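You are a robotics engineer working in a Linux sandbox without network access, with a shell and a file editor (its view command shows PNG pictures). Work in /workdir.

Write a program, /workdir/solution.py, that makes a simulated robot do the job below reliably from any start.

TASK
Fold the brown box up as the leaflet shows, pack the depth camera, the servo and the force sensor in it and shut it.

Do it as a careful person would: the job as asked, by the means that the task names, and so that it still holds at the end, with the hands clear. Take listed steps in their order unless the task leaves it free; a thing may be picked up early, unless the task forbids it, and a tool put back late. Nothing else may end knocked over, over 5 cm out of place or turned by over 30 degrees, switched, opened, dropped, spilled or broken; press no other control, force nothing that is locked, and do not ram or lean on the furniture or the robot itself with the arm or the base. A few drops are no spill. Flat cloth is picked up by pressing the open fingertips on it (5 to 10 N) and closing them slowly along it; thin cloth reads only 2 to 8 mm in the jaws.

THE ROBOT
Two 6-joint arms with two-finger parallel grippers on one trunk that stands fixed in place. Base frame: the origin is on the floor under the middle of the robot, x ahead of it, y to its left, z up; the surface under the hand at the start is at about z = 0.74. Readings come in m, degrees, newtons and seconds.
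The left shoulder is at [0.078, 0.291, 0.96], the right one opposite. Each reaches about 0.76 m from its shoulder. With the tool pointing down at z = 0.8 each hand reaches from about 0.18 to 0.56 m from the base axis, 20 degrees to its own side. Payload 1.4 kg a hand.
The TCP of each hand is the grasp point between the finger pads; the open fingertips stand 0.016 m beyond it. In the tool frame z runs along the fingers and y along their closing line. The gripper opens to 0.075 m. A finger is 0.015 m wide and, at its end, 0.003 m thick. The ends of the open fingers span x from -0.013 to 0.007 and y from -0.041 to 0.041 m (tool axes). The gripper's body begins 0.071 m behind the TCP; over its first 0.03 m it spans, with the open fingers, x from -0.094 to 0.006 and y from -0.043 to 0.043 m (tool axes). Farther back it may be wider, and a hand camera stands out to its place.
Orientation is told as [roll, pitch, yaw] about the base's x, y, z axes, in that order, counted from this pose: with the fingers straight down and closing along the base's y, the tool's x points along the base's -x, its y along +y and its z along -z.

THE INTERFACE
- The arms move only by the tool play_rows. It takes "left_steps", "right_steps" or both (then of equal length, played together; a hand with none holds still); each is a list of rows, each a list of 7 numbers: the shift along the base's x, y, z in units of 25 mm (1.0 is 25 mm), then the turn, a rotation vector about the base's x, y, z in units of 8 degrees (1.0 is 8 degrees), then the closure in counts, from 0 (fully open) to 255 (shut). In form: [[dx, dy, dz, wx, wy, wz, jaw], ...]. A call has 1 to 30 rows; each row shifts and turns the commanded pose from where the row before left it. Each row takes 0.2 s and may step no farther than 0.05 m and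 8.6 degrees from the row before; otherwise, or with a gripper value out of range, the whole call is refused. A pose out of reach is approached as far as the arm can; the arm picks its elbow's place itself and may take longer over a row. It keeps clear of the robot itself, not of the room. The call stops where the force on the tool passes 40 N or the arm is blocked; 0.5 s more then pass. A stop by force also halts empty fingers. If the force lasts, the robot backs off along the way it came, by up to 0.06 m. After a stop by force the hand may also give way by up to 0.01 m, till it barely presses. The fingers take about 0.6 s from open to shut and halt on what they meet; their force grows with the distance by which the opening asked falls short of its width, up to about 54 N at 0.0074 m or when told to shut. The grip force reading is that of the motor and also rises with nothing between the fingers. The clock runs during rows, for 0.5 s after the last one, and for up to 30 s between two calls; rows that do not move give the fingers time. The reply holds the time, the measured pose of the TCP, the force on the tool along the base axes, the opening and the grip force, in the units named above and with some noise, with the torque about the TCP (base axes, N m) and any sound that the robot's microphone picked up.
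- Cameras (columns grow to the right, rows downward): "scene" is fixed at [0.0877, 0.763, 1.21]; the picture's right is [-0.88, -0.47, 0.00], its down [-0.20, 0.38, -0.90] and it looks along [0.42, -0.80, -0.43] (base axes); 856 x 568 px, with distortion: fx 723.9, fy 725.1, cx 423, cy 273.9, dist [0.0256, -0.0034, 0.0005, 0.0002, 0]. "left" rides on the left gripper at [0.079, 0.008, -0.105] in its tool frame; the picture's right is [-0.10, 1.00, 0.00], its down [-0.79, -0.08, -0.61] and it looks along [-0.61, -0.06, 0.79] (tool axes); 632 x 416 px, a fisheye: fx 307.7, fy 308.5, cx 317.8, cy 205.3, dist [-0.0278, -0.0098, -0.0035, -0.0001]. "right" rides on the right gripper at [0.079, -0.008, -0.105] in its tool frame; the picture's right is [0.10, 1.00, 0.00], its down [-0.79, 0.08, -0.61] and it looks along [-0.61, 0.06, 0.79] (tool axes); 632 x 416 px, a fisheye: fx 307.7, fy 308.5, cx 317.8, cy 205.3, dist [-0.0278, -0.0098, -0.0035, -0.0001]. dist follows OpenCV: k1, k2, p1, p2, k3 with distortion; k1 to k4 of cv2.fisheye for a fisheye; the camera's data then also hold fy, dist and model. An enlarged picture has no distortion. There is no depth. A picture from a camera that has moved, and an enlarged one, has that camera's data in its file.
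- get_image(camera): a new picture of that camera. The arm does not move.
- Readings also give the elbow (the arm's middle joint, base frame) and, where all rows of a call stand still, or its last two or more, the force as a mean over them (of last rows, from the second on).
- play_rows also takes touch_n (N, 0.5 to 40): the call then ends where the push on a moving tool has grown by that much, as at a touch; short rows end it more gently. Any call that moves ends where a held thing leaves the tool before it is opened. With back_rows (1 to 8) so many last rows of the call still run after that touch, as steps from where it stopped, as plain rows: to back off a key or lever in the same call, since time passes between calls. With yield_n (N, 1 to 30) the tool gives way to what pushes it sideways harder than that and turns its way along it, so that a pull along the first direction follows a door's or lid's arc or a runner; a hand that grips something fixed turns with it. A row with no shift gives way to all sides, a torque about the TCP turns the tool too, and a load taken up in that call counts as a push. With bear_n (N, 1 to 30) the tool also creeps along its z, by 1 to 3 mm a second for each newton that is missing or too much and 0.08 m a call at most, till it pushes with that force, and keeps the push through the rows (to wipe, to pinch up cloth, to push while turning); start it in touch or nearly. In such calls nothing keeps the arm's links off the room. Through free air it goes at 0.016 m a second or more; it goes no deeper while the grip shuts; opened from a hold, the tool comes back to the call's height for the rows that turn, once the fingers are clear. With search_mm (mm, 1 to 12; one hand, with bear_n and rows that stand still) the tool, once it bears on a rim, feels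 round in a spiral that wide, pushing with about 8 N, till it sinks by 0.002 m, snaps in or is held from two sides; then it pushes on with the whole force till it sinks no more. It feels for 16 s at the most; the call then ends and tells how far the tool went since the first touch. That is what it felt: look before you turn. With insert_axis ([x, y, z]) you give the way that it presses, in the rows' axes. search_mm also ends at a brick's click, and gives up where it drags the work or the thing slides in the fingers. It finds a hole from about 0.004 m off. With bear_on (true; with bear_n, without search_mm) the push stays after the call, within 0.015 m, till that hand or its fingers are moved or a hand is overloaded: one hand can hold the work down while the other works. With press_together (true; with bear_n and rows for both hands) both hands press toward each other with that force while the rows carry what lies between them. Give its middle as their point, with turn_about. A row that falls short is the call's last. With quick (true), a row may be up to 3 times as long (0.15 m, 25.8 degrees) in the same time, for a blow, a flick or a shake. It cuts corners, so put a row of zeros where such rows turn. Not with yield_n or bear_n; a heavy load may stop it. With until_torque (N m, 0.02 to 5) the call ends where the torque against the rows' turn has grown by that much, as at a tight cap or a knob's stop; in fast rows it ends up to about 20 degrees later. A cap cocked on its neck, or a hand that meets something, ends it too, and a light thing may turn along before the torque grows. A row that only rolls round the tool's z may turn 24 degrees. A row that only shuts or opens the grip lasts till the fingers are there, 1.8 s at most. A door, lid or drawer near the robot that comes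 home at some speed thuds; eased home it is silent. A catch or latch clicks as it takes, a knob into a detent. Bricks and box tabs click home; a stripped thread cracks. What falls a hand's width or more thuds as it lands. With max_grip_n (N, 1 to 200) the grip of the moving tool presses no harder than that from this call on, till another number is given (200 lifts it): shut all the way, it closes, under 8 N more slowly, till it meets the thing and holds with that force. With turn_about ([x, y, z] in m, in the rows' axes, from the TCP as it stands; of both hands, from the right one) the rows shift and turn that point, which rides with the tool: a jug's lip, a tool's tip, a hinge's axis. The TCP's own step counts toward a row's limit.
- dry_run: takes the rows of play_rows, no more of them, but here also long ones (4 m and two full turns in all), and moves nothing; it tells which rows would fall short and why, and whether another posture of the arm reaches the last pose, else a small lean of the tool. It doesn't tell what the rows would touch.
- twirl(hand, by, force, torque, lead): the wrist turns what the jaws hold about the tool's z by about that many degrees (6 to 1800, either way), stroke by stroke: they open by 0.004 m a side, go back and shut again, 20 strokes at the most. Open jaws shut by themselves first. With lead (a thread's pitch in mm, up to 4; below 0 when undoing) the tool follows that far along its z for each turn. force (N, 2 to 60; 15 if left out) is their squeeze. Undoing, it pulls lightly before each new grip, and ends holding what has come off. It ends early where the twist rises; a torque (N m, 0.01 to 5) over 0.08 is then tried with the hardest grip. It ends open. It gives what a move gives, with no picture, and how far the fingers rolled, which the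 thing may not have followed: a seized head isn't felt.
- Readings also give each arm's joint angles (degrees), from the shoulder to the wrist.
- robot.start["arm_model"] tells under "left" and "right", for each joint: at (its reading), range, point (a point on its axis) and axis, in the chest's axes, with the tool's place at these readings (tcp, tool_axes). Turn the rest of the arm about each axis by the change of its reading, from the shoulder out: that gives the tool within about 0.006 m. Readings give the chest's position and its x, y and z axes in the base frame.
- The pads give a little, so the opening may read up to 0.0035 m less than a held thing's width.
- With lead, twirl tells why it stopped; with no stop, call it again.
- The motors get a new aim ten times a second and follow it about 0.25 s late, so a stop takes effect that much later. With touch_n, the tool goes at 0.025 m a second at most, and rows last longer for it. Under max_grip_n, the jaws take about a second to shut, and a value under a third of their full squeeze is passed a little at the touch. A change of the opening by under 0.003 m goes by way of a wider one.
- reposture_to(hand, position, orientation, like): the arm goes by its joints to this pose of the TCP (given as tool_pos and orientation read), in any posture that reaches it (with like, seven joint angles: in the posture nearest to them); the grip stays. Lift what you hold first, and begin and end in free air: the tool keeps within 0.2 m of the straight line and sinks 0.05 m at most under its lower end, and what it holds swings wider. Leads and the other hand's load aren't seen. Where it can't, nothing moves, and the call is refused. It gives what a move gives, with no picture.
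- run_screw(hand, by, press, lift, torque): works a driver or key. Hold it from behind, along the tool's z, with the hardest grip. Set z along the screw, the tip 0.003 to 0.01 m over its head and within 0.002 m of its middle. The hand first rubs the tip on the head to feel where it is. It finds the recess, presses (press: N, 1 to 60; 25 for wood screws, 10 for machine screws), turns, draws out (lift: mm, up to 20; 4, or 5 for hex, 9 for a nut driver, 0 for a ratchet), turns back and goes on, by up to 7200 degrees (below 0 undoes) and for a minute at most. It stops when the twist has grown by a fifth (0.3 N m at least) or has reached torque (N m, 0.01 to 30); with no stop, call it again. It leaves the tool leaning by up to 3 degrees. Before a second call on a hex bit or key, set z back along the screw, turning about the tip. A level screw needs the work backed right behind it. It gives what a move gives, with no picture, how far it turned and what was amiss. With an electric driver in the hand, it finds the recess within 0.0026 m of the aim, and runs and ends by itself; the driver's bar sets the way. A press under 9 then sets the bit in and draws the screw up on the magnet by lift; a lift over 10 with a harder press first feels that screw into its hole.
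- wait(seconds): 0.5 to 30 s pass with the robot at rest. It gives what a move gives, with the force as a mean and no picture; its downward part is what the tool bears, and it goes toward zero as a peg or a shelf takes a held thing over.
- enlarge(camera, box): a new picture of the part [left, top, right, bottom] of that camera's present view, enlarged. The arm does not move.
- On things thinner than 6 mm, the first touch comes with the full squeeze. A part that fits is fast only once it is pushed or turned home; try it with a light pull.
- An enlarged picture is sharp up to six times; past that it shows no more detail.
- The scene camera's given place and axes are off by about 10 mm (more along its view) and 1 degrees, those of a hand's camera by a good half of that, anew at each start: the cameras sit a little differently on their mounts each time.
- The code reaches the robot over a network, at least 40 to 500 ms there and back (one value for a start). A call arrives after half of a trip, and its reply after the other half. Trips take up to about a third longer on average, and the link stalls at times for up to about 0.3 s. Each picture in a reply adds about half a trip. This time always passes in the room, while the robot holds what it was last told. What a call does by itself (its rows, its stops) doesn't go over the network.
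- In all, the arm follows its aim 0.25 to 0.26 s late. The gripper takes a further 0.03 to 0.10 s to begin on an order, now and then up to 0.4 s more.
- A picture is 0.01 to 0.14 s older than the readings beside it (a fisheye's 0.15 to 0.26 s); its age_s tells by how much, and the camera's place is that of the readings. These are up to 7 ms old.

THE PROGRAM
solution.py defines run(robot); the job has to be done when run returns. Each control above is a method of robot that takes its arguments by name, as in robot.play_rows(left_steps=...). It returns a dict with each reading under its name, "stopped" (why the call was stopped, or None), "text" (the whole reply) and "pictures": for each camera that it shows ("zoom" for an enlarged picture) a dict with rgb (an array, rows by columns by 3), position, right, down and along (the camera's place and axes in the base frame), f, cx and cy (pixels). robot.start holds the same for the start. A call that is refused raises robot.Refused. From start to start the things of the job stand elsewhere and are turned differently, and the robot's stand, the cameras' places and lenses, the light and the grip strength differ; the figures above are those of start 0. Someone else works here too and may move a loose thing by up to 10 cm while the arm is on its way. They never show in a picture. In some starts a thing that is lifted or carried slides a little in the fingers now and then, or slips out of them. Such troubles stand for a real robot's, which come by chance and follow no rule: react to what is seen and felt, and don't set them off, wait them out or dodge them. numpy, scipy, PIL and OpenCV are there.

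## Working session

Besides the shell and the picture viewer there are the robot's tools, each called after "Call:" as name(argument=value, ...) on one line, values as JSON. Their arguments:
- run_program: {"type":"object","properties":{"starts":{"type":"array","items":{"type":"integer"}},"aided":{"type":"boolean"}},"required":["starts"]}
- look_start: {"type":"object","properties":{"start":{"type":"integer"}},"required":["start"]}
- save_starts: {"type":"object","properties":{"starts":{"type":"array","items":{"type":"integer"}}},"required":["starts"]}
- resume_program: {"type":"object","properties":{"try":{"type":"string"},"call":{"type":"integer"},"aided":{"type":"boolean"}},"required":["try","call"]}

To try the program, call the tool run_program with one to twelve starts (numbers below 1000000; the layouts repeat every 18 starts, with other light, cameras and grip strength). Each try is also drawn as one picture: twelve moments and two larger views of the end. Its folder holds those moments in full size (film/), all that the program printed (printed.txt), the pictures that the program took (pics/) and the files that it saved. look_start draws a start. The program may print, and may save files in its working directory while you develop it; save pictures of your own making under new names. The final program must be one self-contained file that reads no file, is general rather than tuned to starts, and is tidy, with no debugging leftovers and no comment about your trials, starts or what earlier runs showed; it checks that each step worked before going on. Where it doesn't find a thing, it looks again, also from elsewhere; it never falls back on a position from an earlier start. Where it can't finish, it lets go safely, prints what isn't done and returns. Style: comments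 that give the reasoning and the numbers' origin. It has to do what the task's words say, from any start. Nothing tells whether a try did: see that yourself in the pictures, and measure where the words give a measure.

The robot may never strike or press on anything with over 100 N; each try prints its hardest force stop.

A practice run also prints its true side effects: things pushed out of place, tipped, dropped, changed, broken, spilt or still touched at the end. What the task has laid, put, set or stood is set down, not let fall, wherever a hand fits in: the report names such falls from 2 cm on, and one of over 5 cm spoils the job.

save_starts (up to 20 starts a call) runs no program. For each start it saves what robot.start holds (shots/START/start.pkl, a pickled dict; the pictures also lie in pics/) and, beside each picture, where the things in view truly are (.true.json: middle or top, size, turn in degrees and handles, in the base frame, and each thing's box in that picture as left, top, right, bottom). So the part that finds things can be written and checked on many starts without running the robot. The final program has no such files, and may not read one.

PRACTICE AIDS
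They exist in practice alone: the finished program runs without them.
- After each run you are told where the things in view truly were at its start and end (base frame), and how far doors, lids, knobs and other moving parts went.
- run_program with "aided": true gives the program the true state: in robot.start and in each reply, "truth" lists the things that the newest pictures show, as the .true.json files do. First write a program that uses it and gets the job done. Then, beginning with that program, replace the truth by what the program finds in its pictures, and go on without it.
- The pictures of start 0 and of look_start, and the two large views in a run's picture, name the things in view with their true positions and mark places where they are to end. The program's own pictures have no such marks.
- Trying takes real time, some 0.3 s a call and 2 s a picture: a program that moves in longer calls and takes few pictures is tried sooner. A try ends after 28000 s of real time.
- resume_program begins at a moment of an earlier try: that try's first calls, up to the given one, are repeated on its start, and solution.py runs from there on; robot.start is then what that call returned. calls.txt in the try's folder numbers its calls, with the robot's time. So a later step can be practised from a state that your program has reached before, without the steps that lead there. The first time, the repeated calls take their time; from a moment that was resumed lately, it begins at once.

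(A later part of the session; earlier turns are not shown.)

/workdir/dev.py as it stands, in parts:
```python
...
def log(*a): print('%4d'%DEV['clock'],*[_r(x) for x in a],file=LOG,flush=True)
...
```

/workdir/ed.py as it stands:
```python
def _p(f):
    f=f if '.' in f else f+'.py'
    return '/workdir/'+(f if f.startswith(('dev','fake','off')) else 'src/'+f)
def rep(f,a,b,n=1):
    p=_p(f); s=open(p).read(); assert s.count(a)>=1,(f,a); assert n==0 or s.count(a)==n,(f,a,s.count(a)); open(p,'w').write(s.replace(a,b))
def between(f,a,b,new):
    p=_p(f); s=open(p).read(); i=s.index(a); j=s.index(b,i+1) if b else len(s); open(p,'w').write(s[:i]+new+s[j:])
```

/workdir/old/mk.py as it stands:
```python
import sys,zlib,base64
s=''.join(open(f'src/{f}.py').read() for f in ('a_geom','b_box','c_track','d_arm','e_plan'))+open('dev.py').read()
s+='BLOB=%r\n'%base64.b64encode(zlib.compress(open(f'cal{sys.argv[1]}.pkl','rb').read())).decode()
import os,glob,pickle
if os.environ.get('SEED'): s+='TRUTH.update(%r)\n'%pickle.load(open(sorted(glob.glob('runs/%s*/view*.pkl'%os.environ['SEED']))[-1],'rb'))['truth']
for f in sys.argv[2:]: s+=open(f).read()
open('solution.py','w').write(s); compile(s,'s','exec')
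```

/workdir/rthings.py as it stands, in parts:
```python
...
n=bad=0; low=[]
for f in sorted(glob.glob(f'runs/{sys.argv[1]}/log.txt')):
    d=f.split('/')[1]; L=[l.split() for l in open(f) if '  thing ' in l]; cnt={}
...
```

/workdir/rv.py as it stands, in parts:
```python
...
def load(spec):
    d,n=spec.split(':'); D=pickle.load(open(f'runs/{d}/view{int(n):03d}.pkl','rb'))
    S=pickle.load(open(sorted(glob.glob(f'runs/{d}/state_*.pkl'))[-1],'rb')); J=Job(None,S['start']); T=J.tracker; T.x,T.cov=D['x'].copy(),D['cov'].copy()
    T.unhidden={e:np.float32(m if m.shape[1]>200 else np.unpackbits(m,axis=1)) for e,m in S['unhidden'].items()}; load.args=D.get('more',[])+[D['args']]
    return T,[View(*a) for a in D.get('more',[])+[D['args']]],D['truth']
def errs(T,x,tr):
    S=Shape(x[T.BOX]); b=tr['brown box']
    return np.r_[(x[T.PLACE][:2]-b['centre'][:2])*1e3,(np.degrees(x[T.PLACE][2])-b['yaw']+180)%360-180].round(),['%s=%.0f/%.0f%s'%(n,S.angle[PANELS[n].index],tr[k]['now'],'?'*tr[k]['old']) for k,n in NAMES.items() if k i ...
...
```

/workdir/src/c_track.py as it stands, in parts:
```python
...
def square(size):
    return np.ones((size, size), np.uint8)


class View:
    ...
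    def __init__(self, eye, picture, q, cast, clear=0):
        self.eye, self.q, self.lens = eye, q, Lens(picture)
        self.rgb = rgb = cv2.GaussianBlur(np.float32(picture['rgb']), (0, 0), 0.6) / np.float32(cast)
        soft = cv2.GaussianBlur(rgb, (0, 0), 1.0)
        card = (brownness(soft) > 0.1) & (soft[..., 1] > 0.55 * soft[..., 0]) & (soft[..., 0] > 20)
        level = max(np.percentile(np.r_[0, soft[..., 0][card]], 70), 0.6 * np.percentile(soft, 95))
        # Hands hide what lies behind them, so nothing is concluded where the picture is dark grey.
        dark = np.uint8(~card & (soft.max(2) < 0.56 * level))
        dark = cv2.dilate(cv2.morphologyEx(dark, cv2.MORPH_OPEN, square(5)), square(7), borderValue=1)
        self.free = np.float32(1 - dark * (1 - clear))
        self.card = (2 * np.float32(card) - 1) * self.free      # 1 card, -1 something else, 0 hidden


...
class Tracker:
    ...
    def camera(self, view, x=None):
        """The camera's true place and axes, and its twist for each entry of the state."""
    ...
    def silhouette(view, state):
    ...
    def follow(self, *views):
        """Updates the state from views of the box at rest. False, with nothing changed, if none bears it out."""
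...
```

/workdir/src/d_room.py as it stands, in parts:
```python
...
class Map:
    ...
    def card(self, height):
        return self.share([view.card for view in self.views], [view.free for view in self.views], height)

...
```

View /workdir/v/a.jpg

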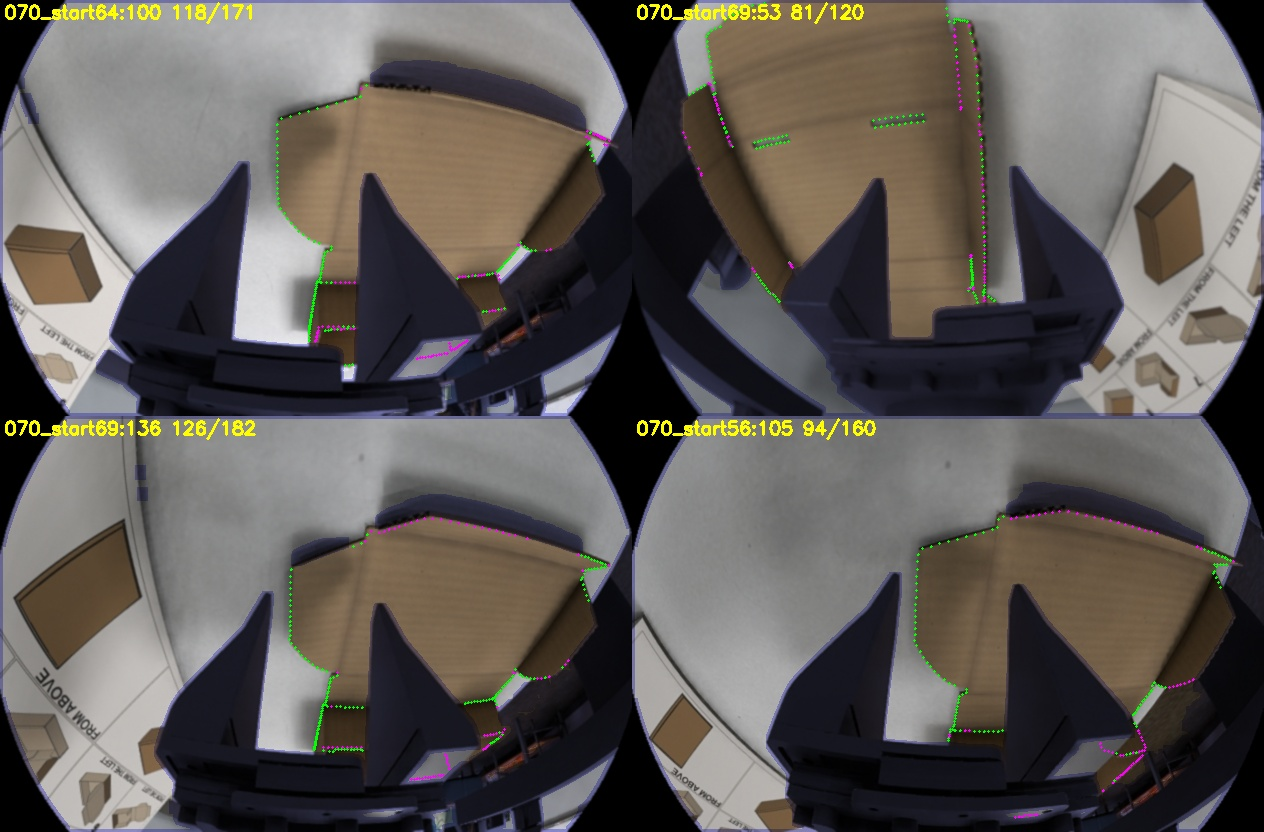

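```bash
cd /workdir && python3 - <<'E'
from ed import *
rep('c_track', '''        self.free = np.float32(1 - dark * (1 - clear))
''', '''        parts = cv2.connectedComponents(np.uint8(1 - dark * (1 - clear)))[1]
        # A patch amid the dark that holds no card may be a gleam on the hand.
        self.free = np.float32((parts > 0) & (np.bincount(parts.ravel(), card.ravel() + 0.005) > 30)[parts])
''')
E
cat > t19.py <<'E'
from rv import *
def stray(T,v,x):
    v.camera=T.camera(v,x)[:2]; s=T.silhouette(v,x[T.BOX]); lab=cv2.connectedComponents(cv2.morphologyEx(np.uint8(v.card>0),cv2.MORPH_OPEN,square(5)))[1]
    own=np.isin(lab,lab[(s>0)&(lab>0)])
    a=((v.card<0)&(cv2.erode(s,square(9))>0)).sum(); b=(own&(cv2.dilate(s,square(9))==0)).sum()
    return a/s.sum()*100,b/s.sum()*100
for f in sorted(glob.glob(f'runs/{sys.argv[1]}/log.txt')):
    d=f.split('/')[1]; ks=sorted({int(l.split()[2]) for l in open(f) if 'FAIL' in l and l.count(',')<3})
    for k in [k for k in ks if k>16][:6]:
        T,vs,tr=load(f'{d}:{k}'); ok=T.follow(*vs); v=vs[-1]; e,a=errs(T,v.last[0],tr)
        a=[x for x in a if not x.startswith(('top','inner')) and abs(eval(x.rstrip('?').split('=')[1].replace('/','-(')+')'))>8]
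        print(d,k,ok,'%.2f'%(v.last[2][v.last[3]].mean()),'%.1f %.1f'%stray(T,v,v.last[0]),e,*a[:3])
E
(python3 t19.py '070*' > v/a.txt &  python3 t19.py '068*' > v/b.txt; wait); cat v/a.txt v/b.txt | sed "s/('//g; s/', /_/g; s/)=/=/g; s/_start/:/"
```

```text
070:54 160 True 0.90 8.2 0.0 [ 8. -2.  0.] lid=7/-2
070:55 18 False nan nan nan [-12.  -0.   1.]
070:55 19 False nan nan nan [-12.  -0.   1.]
070:55 157 False 0.62 5.7 0.0 [-16.   1.  -0.] lid=24/53 flap=52/28 back ear_1=104/130?
070:56 105 False 0.62 1.9 2.6 [ 0. -3. -1.]
070:56 114 False 0.62 1.9 3.0 [-0. -4. -1.]
070:56 123 False 0.65 1.9 2.4 [-1. -4. -1.]
070:56 132 False 0.62 1.9 2.1 [ 0. -4. -1.]
070:56 141 False 0.58 1.9 2.6 [-0. -4. -1.]
070:56 150 False 0.65 1.9 2.7 [ 1. -4. -1.]
070:61 153 True 0.75 5.5 0.1 [-2.  4.  0.] back=84/61? lid=6/55 flap=66/21
070:61 154 False 0.64 5.1 0.0 [0. 5. 0.] lid=20/55 flap=66/21 back ear_-1=85/120?
070:61 163 True 0.78 5.4 0.0 [1. 4. 1.] back=75/52? lid=22/55 flap=58/21
070:61 164 False 0.64 5.0 0.0 [ 0.  5. -0.] lid=22/55 flap=67/21 back ear_1=101/88?
070:61 173 True 0.76 5.3 0.0 [1. 4. 0.] back=78/52? lid=17/55 flap=61/21
070:61 174 False 0.63 5.0 0.0 [-1.  5.  0.] lid=23/55 flap=66/21 back ear_1=99/88?
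070:62 49 True 0.71 0.9 0.0 [ 1. -2.  1.]
070:62 100 False nan 0.0 0.0 [ 4. -3. -0.]
070:62 101 False 1.00 0.0 0.0 [2. 1. 1.]
070:62 134 True 0.72 0.0 0.0 [ 3. -0. -0.]
070:62 170 True 0.85 6.3 0.0 [ 3. -1.  0.] flap=62/51?
070:64 100 True 0.81 0.0 0.0 [ 3. -5. -0.]
070:64 109 True 0.77 0.0 0.0 [ 3. -5. -0.] back ear_-1=101/89
070:64 118 True 0.87 0.0 0.0 [ 3. -6. -0.] back ear_-1=98/89
070:64 121 True 0.76 0.0 0.0 [ 3. -6. -1.] back ear_-1=103/89
070:64 130 True 0.83 0.0 0.0 [ 4. -6. -1.]
070:65 146 False 0.67 3.4 0.0 [5. 7. 1.] back=28/41 lid=17/-0
070:65 148 False nan 0.0 0.0 [2. 6. 2.] back=29/41 lid=18/-0
070:65 157 True 0.82 0.3 0.0 [ 4. 12.  1.] wing_-1=100/89
070:65 167 False 0.50 1.0 0.0 [3. 6. 0.] flap=56/88 wing_1=80/89
070:65 176 False 0.51 1.9 0.0 [3. 6. 0.] back=77/86? flap=47/88 wing_1=79/89
070:65 185 False 0.47 1.9 0.0 [2. 6. 0.] back=76/86? flap=46/88 wing_1=80/89
070:66 19 False 0.89 0.2 0.0 [-5.  4.  1.]
070:69 53 False 0.68 0.8 0.0 [ 1. -5. -0.]
070:69 62 False 0.70 0.8 0.0 [ 1. -5. -0.]
070:69 71 False 0.63 0.8 0.0 [ 2. -5. -0.]
070:69 80 True 0.71 0.8 0.0 [ 1. -5. -0.]
070:69 136 False 0.69 1.1 0.0 [ 1. -2. -0.]
070:69 145 True 0.70 0.0 0.1 [ 3. -2. -1.] wing_-1=3/13
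070:71 116 True 0.79 0.0 0.0 [ 2. -4. -0.]
070:71 117 True 0.74 0.0 0.0 [ 3. -3.  0.]
068:37 18 False nan nan nan [-12.   0.   1.]
068:37 19 False nan nan nan [-12.   0.   1.]
068:37 160 False 0.70 0.1 0.1 [-16.  -0.   0.] back=33/7 lid=6/47 flap=93/78?
068:37 177 False 0.63 7.4 0.0 [-20.  -2.   0.] back=39/7 lid=5/47 flap=106/78?
068:37 181 False 0.53 6.8 10.7 [-17.  -2.   0.] back=90/20 lid=84/124 flap=51/78
068:37 182 True 0.91 8.2 0.0 [-18.  -2.   0.] back=62/17 lid=60/104 flap=110/78
068:41 18 False 1.00 0.0 0.0 [-9. -1.  0.]
068:41 71 True 0.76 0.7 0.0 [-2. -2.  1.]
068:41 140 False 0.61 4.4 0.0 [-5. -4. -0.]
068:41 143 False 0.95 0.7 0.0 [-5. -3. -0.]
068:45 21 False 0.96 0.0 0.0 [-5.  5.  1.]
068:45 22 False 0.93 0.0 0.0 [-5.  5.  1.]
068:45 153 True 0.77 6.2 0.0 [-3.  3.  0.] flap=75/64?
068:49 18 False nan 0.0 0.0 [-3. -0. -0.]
068:49 19 False nan 0.0 0.0 [-3. -0. -0.]
068:52 18 False nan 0.0 0.0 [ 5. -2. -0.]
068:52 19 False nan nan nan [ 5. -2. -0.]/workdir/t19.py:12: RuntimeWarning: Mean of empty slice.
  print(d,k,ok,'%.2f'%(v.last[2][v.last[3]].mean()),'%.1f %.1f'%stray(T,v,v.last[0]),e,*a[:3])
numpy/_core/_methods.py:144: RuntimeWarning: invalid value encountered in scalar divide
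  ret = ret.dtype.type(ret / rcount)
/workdir/t19.py:6: RuntimeWarning: invalid value encountered in divide
  return a/s.sum()*100,b/s.sum()*100
/workdir/t19.py:12: RuntimeWarning: Mean of empty slice.
  print(d,k,ok,'%.2f'%(v.last[2][v.last[3]].mean()),'%.1f %.1f'%stray(T,v,v.last[0]),e,*a[:3])
numpy/_core/_methods.py:144: RuntimeWarning: invalid value encountered in scalar divide
  ret = ret.dtype.type(ret / rcount)
/workdir/t19.py:6: RuntimeWarning: invalid value encountered in divide
  return a/s.sum()*100,b/s.sum()*100
```

```bash
cd /workdir && cat > lq <<'E'
#!/bin/bash
# lq RUN_startN from to [extra filter]: quiet verbose log
V=1 FROM=$2 TO=$3 ./lg $1 300 ${W:-170} | tail -n +2 | grep -v "travel\|settle\|tour\|thing\|resync\|ease_off${4:+\\|$4}" | sed 's/ g 0[.0-9]* [0-9]*//g; s/   \. //; s/ [0-9/,]\{30,\}//; s/ *$//; s/the force on the tool passed its //; s/(the readings are.*//'
E
chmod +x lq; grep 'PUSH_EAR\|SQUARE\|ROLL\|RAISE\|CREASE\|BITE top' runs/070_start57/log.txt | tr '\n' ';'; echo; ./lq 070_start57 560 1060 'use \|bear\|bite \|raise_f\|crease_t\|leave' | head -75
```

```text
 598 PUSH_EAR [back ear 1] 153; 637 PUSH_EAR [back ear -1] 153; 659 PUSH_EAR [front ear 1] 153; 707 PUSH_EAR [front ear 1] 156; 727 PUSH_EAR [front ear -1] 153; 771 SQUARE_SIDE [side 1]; 803 SQUARE_SIDE [side -1]; 835 BITE top 42; 885 RAISE_FRONT; 938 CREASE_TOP; 998 ROLL_OVER;1065 ROLL_OVER;1109 ROLL_OVER;1151 ROLL_OVER;1190 ROLL_OVER;
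 561   look 61 L 155/203,104/104 [370 68 -164] [-12 -6 0]  s-=81/83 fe-=-0/1 be-=-2/1
 561 STAGE ears 561.5
 561 DRAG
 577   look 62 L 216/230 [372 70 -164] [-10 -4 0]
 585 drag l [10 -148 2] [-10 -3 26] r [9 230 -0] [0 4 15]
 586 drag l [3 -146 3] [-10 -0 18] r [8 232 -0] [-0 7 18]
 588 drag l [-36 -135 9] [-0 1 2] r [7 233 0] [0 7 17]
 589 drag l [-26 -141 8] [-5 -0 1] r [5 236 1] [-5 3 13]
 590 drag l [-20 -143 4] [-3 0 2] r [5 237 1] [-6 4 12]
 590 drag l [-19 -145 2] [-4 1 21] r [5 237 1] [-8 2 15]
 591 drag l [-19 -145 2] [-6 -1 24] r [5 237 1] [-6 2 15]
 593 drag l [-21 -144 2] [-8 0 18] r [4 236 1] [-6 2 15]
 594 drag l [-21 -144 2] [-6 -2 14] r [4 236 1] [-6 1 16]
 595 drag l [-58 -134 6] [-3 0 2] r [3 237 1] [-2 1 15]
 597 drag l [-56 -134 62] [0 0 -2] r [6 236 58] [0 0 -3]
 598   look 63 L 235/238 [386 65 -166] [-10 -5 0]
 598   look 64 R 215/231 [386 65 -166] [-10 -5 -0]
 598 PUSH_EAR [back ear 1] 153
 607   look 65 L 186/188 [385 64 -166] [-11 -6 -0]
 619   look 66 R 130/137 [387 67 -167] [-9 -3 -1]
 623 push_ear r [100 106 12] [-1 -0 2] g 35.8 0
 628 push_ear r [54 32 8] [1 -0 -2] g 35.8 0 s+=81 be+=152
 636 push_ear r [33 61 61] [1 1 -3] g 35.8 0 be+=89
 637   look 67 R 126/131 [386 66 -166] [-10 -4 -0]  s+=79/79 be+=87/89 s-=82/83
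 637 PUSH_EAR [back ear -1] 153
 641   look 68 R 121/139 [386 68 -166] [-10 -2 -0]
 645 push_ear r [-92 116 12] [-1 -0 2] g 35.8 0
 650 push_ear r [-58 41 15] [-4 -5 2] g 35.8 0 s-=71 be-=152
 658 push_ear r [-40 77 59] [1 1 -2] g 35.8 0 be-=89
 659   look 69 R 146/149 [387 66 -167] [-9 -4 -1]  s-=70/72 be-=89/89
 659 PUSH_EAR [front ear 1] 153
 671   look 70 R 237/248 [386 65 -166] [-10 -5 -0]
 685   look 71 L 126/150 [386 65 -166] [-10 -5 -0]
 691 push_ear l [117 -111 8] [-2 -0 5] g 35.9 0 s+=26
 699 push_ear l [51 -27 16] [0 1 2] g 36 0 s+=66 fe+=143
 706 push_ear l [29 -62 70] [-1 -1 -3] g 36 0 fe+=84
 707   look 72 L 126/127 [385 66 -166] [-11 -4 -0]  s+=66/65 fe+=83/84
 707 PUSH_EAR [front ear 1] 156
 711   look 73 L 135/135 [386 66 -166] [-10 -4 -0]
 714 push_ear l [41 -96 27] [-0 -1 3] g 36 0
 719 push_ear l [58 -25 17] [-0 1 2] g 36 0 fe+=151
 726 push_ear l [34 -57 77] [0 -1 -2] g 36 0 fe+=90
 727   look 74 L 127/128 [385 67 -166] [-11 -3 0]  s+=65/64 fe+=89/90
 727 PUSH_EAR [front ear -1] 153
 739   look 75 R 160/165 [387 66 -167] [-9 -4 -1]
 753   look 76 L 94/96 [386 65 -166] [-10 -5 -0]
 757 push_ear l [-101 -123 8] [-0 1 2] g 36 0
 762 push_ear l [-60 -37 16] [-5 2 1] g 36 0 s-=76 fe-=158
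 770 push_ear l [-42 -76 71] [1 -1 -3] g 36 0 fe-=92
 771   look 77 L 121/122 [386 65 -166] [-10 -5 0]  s-=75/75 fe-=93/92
 771 SQUARE_SIDE [side 1]
 783   look 78 R 212/218 [386 65 -166] [-10 -5 -0]
 794   look 79 L 162/167 [386 65 -166] [-10 -5 -0]
 801 square_side l [66 -34 33] [-5 2 2] g 50.2 1 s+=91
 802 square_side l [84 -32 64] [0 0 -3] g 49.8 0 s+=69
 803   look 80 L 159/164 [385 65 -166] [-11 -5 -0]  s+=69/69
 803 SQUARE_SIDE [side -1]
 815   look 81 R 142/149 [387 67 -166] [-9 -3 -0]
 828   look 82 L 149/163 [387 66 -166] [-9 -4 -0]
 832 square_side l [-66 -37 28] [6 -2 -1] g 50.1 0 s-=90
 834 square_side l [-88 -34 61] [1 -1 -2] g 50.1 0 s-=84
 835   look 83 L 140/164 [386 66 -166] [-10 -4 -0]  s-=84/84
 835 STAGE front_wall 835.3
 835 BITE top 42
 850   look 84 L 180/200 [386 67 -166] [-10 -3 0]
 885   look 86 L 226/233,245/276 [385 68 -166] [-11 -5 -0]  to=6/-1! in=10/20!
 885 RAISE_FRONT
 895   look 87 R 187/200 [386 70 -167] [-10 -3 -1]  to=6/-1!
 905   look 88 L 169/174 [386 67 -166] [-10 -6 -0]  to=6/-1! in=10/20!
 938   look 90 L 186/192,141/144 [385 67 -166] [-11 -6 -0]  fr=46/46 to=9/1! in=13/22!
 938 CREASE_TOP
 949   look 91 R 133/144 [386 71 -167] [-10 -2 -1]
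 962   look 92 L 194/223 [386 67 -166] [-10 -6 -0]  fr=48/46 to=9/1! in=12/22!
 998   look 94 L 214/215,143/145 [386 68 -166] [-10 -5 -0]  fr=36/37 to=46/42! in=10/14!
 998 STAGE inner_wall 998.5
```

```bash
cd /workdir && grep PLACE runs/070_start66/log.txt; ./lq 070_start66 318 413 'use look' | head -48
```

```text
 220 PLACE [410 70 180] edge [100 1.7] 231.8
 319 bear l [115 0 4] [-1 -0 2] g 56 0
 320 bear l [115 1 1] [0 1 4] g 56 0
 321 bear l [114 0 -0] [-2 0 11] g 55.6 0
 323 bear l [116 2 -1] [1 -0 18] g 56.4 0
 324 bear l [116 2 -2] [-1 1 20] g 55.9 0
 327 bite l [115 2 -2] [1 -0 21] g 48.2 14
 328 bite l [114 2 0] [-3 0 22] g 41.4 17 s+=26
 330 bite l [113 2 2] [-5 -0 23] g 40.5 20 s+=32
 332 bite l [112 2 4] [-4 0 22] g 40.1 19 s+=37
 333 bite l [110 1 5] [-5 0 22] g 40.2 18 s+=41
 335 bite l [109 1 7] [-5 0 20] g 39.4 19 s+=46
 337 bite l [108 1 9] [-6 0 19] g 39.4 18 s+=51
 339 bite l [106 1 10] [-6 1 19] g 38.7 18 s+=56
 341 bite l [105 2 13] [4 -5 20] g 35.8 19 s+=63
 346 bite l [104 2 15] [0 -2 22] g 30.9 27 s+=66
 352 TEXT stopped in row 2 (left hand): limit at 40 N 
 352 leave l [106 2 16] [6 -5 4] g 43 0 s+=38
 355 leave l [127 0 69] [3 -4 -1] g 74.8 0
 362   look 37 L 137/148,129/135 [415 68 179] [-6 1 0]  s+=37/38 fe+=-1/0 be+=1/0
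 362 BITE [side 1] 151
 362   use bite left [-1 0 0 38] [5 12.4 26.2] 0s
 367   look 38 L 140/147 [416 68 180] [-5 1 1]
 376 bear l [112 0 4] [-1 0 2] g 49.9 0
 377 bear l [111 1 2] [-0 1 1] g 49.9 0
 378 bear l [112 1 0] [-4 3 9] g 49.8 0
 379 bear l [114 3 -1] [1 2 15] g 50 1
 380 bear l [115 4 -1] [1 2 20] g 50 1
 384 bite l [113 4 -2] [3 -0 20] g 40.8 4 s+=40
 386 bite l [101 5 -1] [2 3 18] g 11.3 4 s+=84
 388 bite l [96 3 -1] [-3 1 20] g 2.4 23 s+=100
 389 bite l [95 3 -1] [-5 1 21] g 2.4 23 s+=105
 391 bite l [95 2 -1] [-6 1 21] g 2.7 23 s+=109
 393 bite l [94 2 -2] [-7 1 22] g 2.6 24 s+=112
 394 bite l [93 3 -2] [-9 3 20] g 2.8 25 s+=117
 396 bite l [92 3 -1] [-2 -4 20] g 3.3 23 s+=120
 398 bite l [89 5 -2] [-14 5 23] g 3.4 23 s+=123
 403 bite l [88 5 -2] [-1 -5 21] g 2.8 30
 410 TEXT stopped in row 3 (left hand): limit at 58 N 
 410 leave l [-2 64 6] [-20 5 5] g 7.9 0 s+=112
 412 TEXT stopped in row 3 (left hand): limit at 40 N 
 412 leave l [-28 83 -7] [-4 2 -3] g 74.7 0 s+=74
 412 RECOVER
 412 TROUBLE recover OutOfReach('the left arm cannot reach its place') [let_go leave loose_joints]
 412 RECOVER
 412 TROUBLE recover OutOfReach('the left arm cannot reach its place') [let_go leave loose_joints]
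 412 RECOVER
 412 TROUBLE recover OutOfReach('the left arm cannot reach its place') [let_go leave loose_joints]
 412 RECOVER
```

```bash
cd /workdir && tail -5 runs/070_start66/calls.txt | cut -c1-600; grep resync runs/070_start66/log.txt | tail -3; sed -n '/^class Chain/,$p' src/a_geom.py
```

```text
223 402.4 s wait
224 403.9 s play_rows
225 408.9 s wait
226 410.2 s play_rows
227 412.4 s play_rows
 352   resync left play [29.9 7.5 -73.3] 37.7
 410   resync left play [140.1 -50.1 -72.3] 26.3
 412   resync left play [166.1 -64.6 -83.2] 35.5
class Chain:
    """An arm's kinematics from robot.start['arm_model'], and a model of their errors.

    The errors are 6 joint offsets, 6 of the arm's foot, the sag of 5 joints for each metre
    of the gripper's lever, and 6 of the camera's mount. USUAL and SPREAD are their size for
    this make of arm; their values are found anew from pictures of the blank.
    """

    JOINTS = [0, 1, 3, 4, 5, 6]    # the third of the seven readings is no joint
    USUAL = np.r_[0, 0.003, 0.003, 0, 0, 0, 0, 0, -0.002, 0.002, -0.015, 0, 0.019, 0.008, 0.04, 0.03, 0.01, [0] * 6]
    SPREAD = np.r_[0.014, 0.006, 0.006, [0.035] * 3, 0.01, 0.002, 0.003, 0.003, 0.004, 0.003,
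                   0.006, 0.008, 0.02, 0.025, 0.02, [0.006] * 3, [0.009] * 3]

    def __init__(self, model, chest):
        self.at = np.radians(model['at'])[self.JOINTS]
        self.range = np.radians(model['range'])[self.JOINTS]
        self.point = np.array(model['point'])[self.JOINTS] + chest
        self.axis = unit(np.array(model['axis'])[self.JOINTS])
        self.tcp = np.array(model['tcp']) + chest
        self.axes = Rotation.from_matrix(np.array(model['tool_axes']).T).as_matrix()

    def forward(self, q):
        """TCP, tool axes, joint axes and joint points as the readings would tell them."""
        R, t, axes, points = np.eye(3), np.zeros(3), [], []
        for axis, point, angle in zip(self.axis, self.point, q - self.at):
            axes.append(R @ axis)
            points.append(R @ point + t)
            R = R @ rot(axis * angle)
            t = points[-1] - R @ point
        return R @ self.tcp + t, R @ self.axes, np.array(axes), np.array(points)

    @staticmethod
    def levers(p, R, axes, points):
        """The lever of the gripper's weight about each joint."""
        return cross(p + R @ [-0.035, 0, -0.1] - points, axes)[:, 2]

    def true(self, q, err):
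        """The same as forward, with the errors put in."""
        sag = self.levers(*self.forward(q)) * np.r_[0, err[12:17]]
        p, R, axes, points = self.forward(q + err[:6] + sag)
        foot = rot(err[9:12])
        return points[0] + foot @ (p - points[0]) + err[6:9], foot @ R, axes, points

    def solve(self, p, R, q, err=None):
        """Joint angles near q for a pose: a read one, or with err a true one. None if there are none."""
        weight = np.array([1, 1, 1, 0.2, 0.2, 0.2])
        for _ in range(40):
            p1, R1, axes, points = self.forward(q) if err is None else self.true(q, err)
            miss = np.r_[p - p1, cv2.Rodrigues(R @ R1.T)[0][:, 0]] * weight
            if np.abs(miss).max() < 2e-5:
                return q
            J = np.hstack([cross(axes, p1 - points), axes]).T * weight[:, None]
            step = np.linalg.solve(J.T @ J + 1e-5 * np.eye(6), J.T @ miss)
            q = q + step * min(1, 0.4 / np.abs(step).max())
        return None

    def margin(self, q):
        """Degrees left to the nearest joint limit."""
        if q is None:
            return -90.0
        return np.degrees(min((q - self.range[:, 0]).min(), (self.range[:, 1] - q).min()))

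    def ease(self, q):
        """The same, but a nearly straight elbow counts as a limit too: there the arm neither
        follows its command nor reckons its force well."""
        return self.margin(q) if q is None else min(self.margin(q), (np.degrees(q[2]) - 35) / 2)
```

```bash
cd /workdir; ls; wc src/*; cat mk.py
```

```text
bt
cal11.pkl
cal2.pkl
cal6.pkl
cam.py
ct
dev.py
ed.py
fake.py
flatfit.py
kin.py
lay.py
lg
log.txt
lq
mk.py
mont.py
off.py
old
pics
prim.py
prim2.py
r2.py
r2a.py
r2c.py
r2d.py
r3.py
r3a.py
r3c.py
rall.py
rb.py
rthings.py
runs
rv.py
s1.py
shots
sm
solution.py
src
start0
t10.py
t11.py
t12.py
t13.py
t14.py
t15.py
t16.py
t17.py
t18.py
t19.py
t2.py
t4.py
t7.py
t8.py
t9.py
uses
v
x
   170    945   6886 src/a_geom.py
   145    996   7392 src/b_box.py
   300   2065  16171 src/c_track.py
   125    900   6986 src/d_room.py
   210   1234   9851 src/e_arm.py
   134    892   5883 src/f_plan.py
   269   1499  12975 src/g_work.py
   224   1649  13098 src/h_carry.py
   613   4013  32360 src/i_job.py
  2190  14193 111602 total
# mk.py final | mk.py [LAST] | mk.py LAST RUN_startN CLOCK [RUN_startN CLOCK ...]  (dev build; stops before stage LAST; resumes from the saved state that fits)
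import sys,zlib,base64,glob,pickle,os
s=''.join(open(f).read() for f in sorted(glob.glob('src/*.py'))); a=sys.argv[1:]
if a[:1]!=['final']:
    st={}
    for run,t in zip(a[1::2],a[2::2]):
        raw=open(f'runs/{run}/state_{t}.pkl','rb').read(); c=pickle.loads(raw)['clock']; st[c]=base64.b64encode(zlib.compress(raw)).decode()
        print(run,'resume call',[l.split()[0] for l in open(f'runs/{run}/calls.txt') if l[0].isdigit() and float(l.split()[1])<=c+.12][-1])
    s+=open('dev.py').read()+'STATE,LAST=%r,%r\n'%(st,a[0] if a else 'end')
    if os.environ.get('X'): s+=open(os.environ['X']).read()
open('solution.py','w').write(s); compile(s,'s','exec')
```

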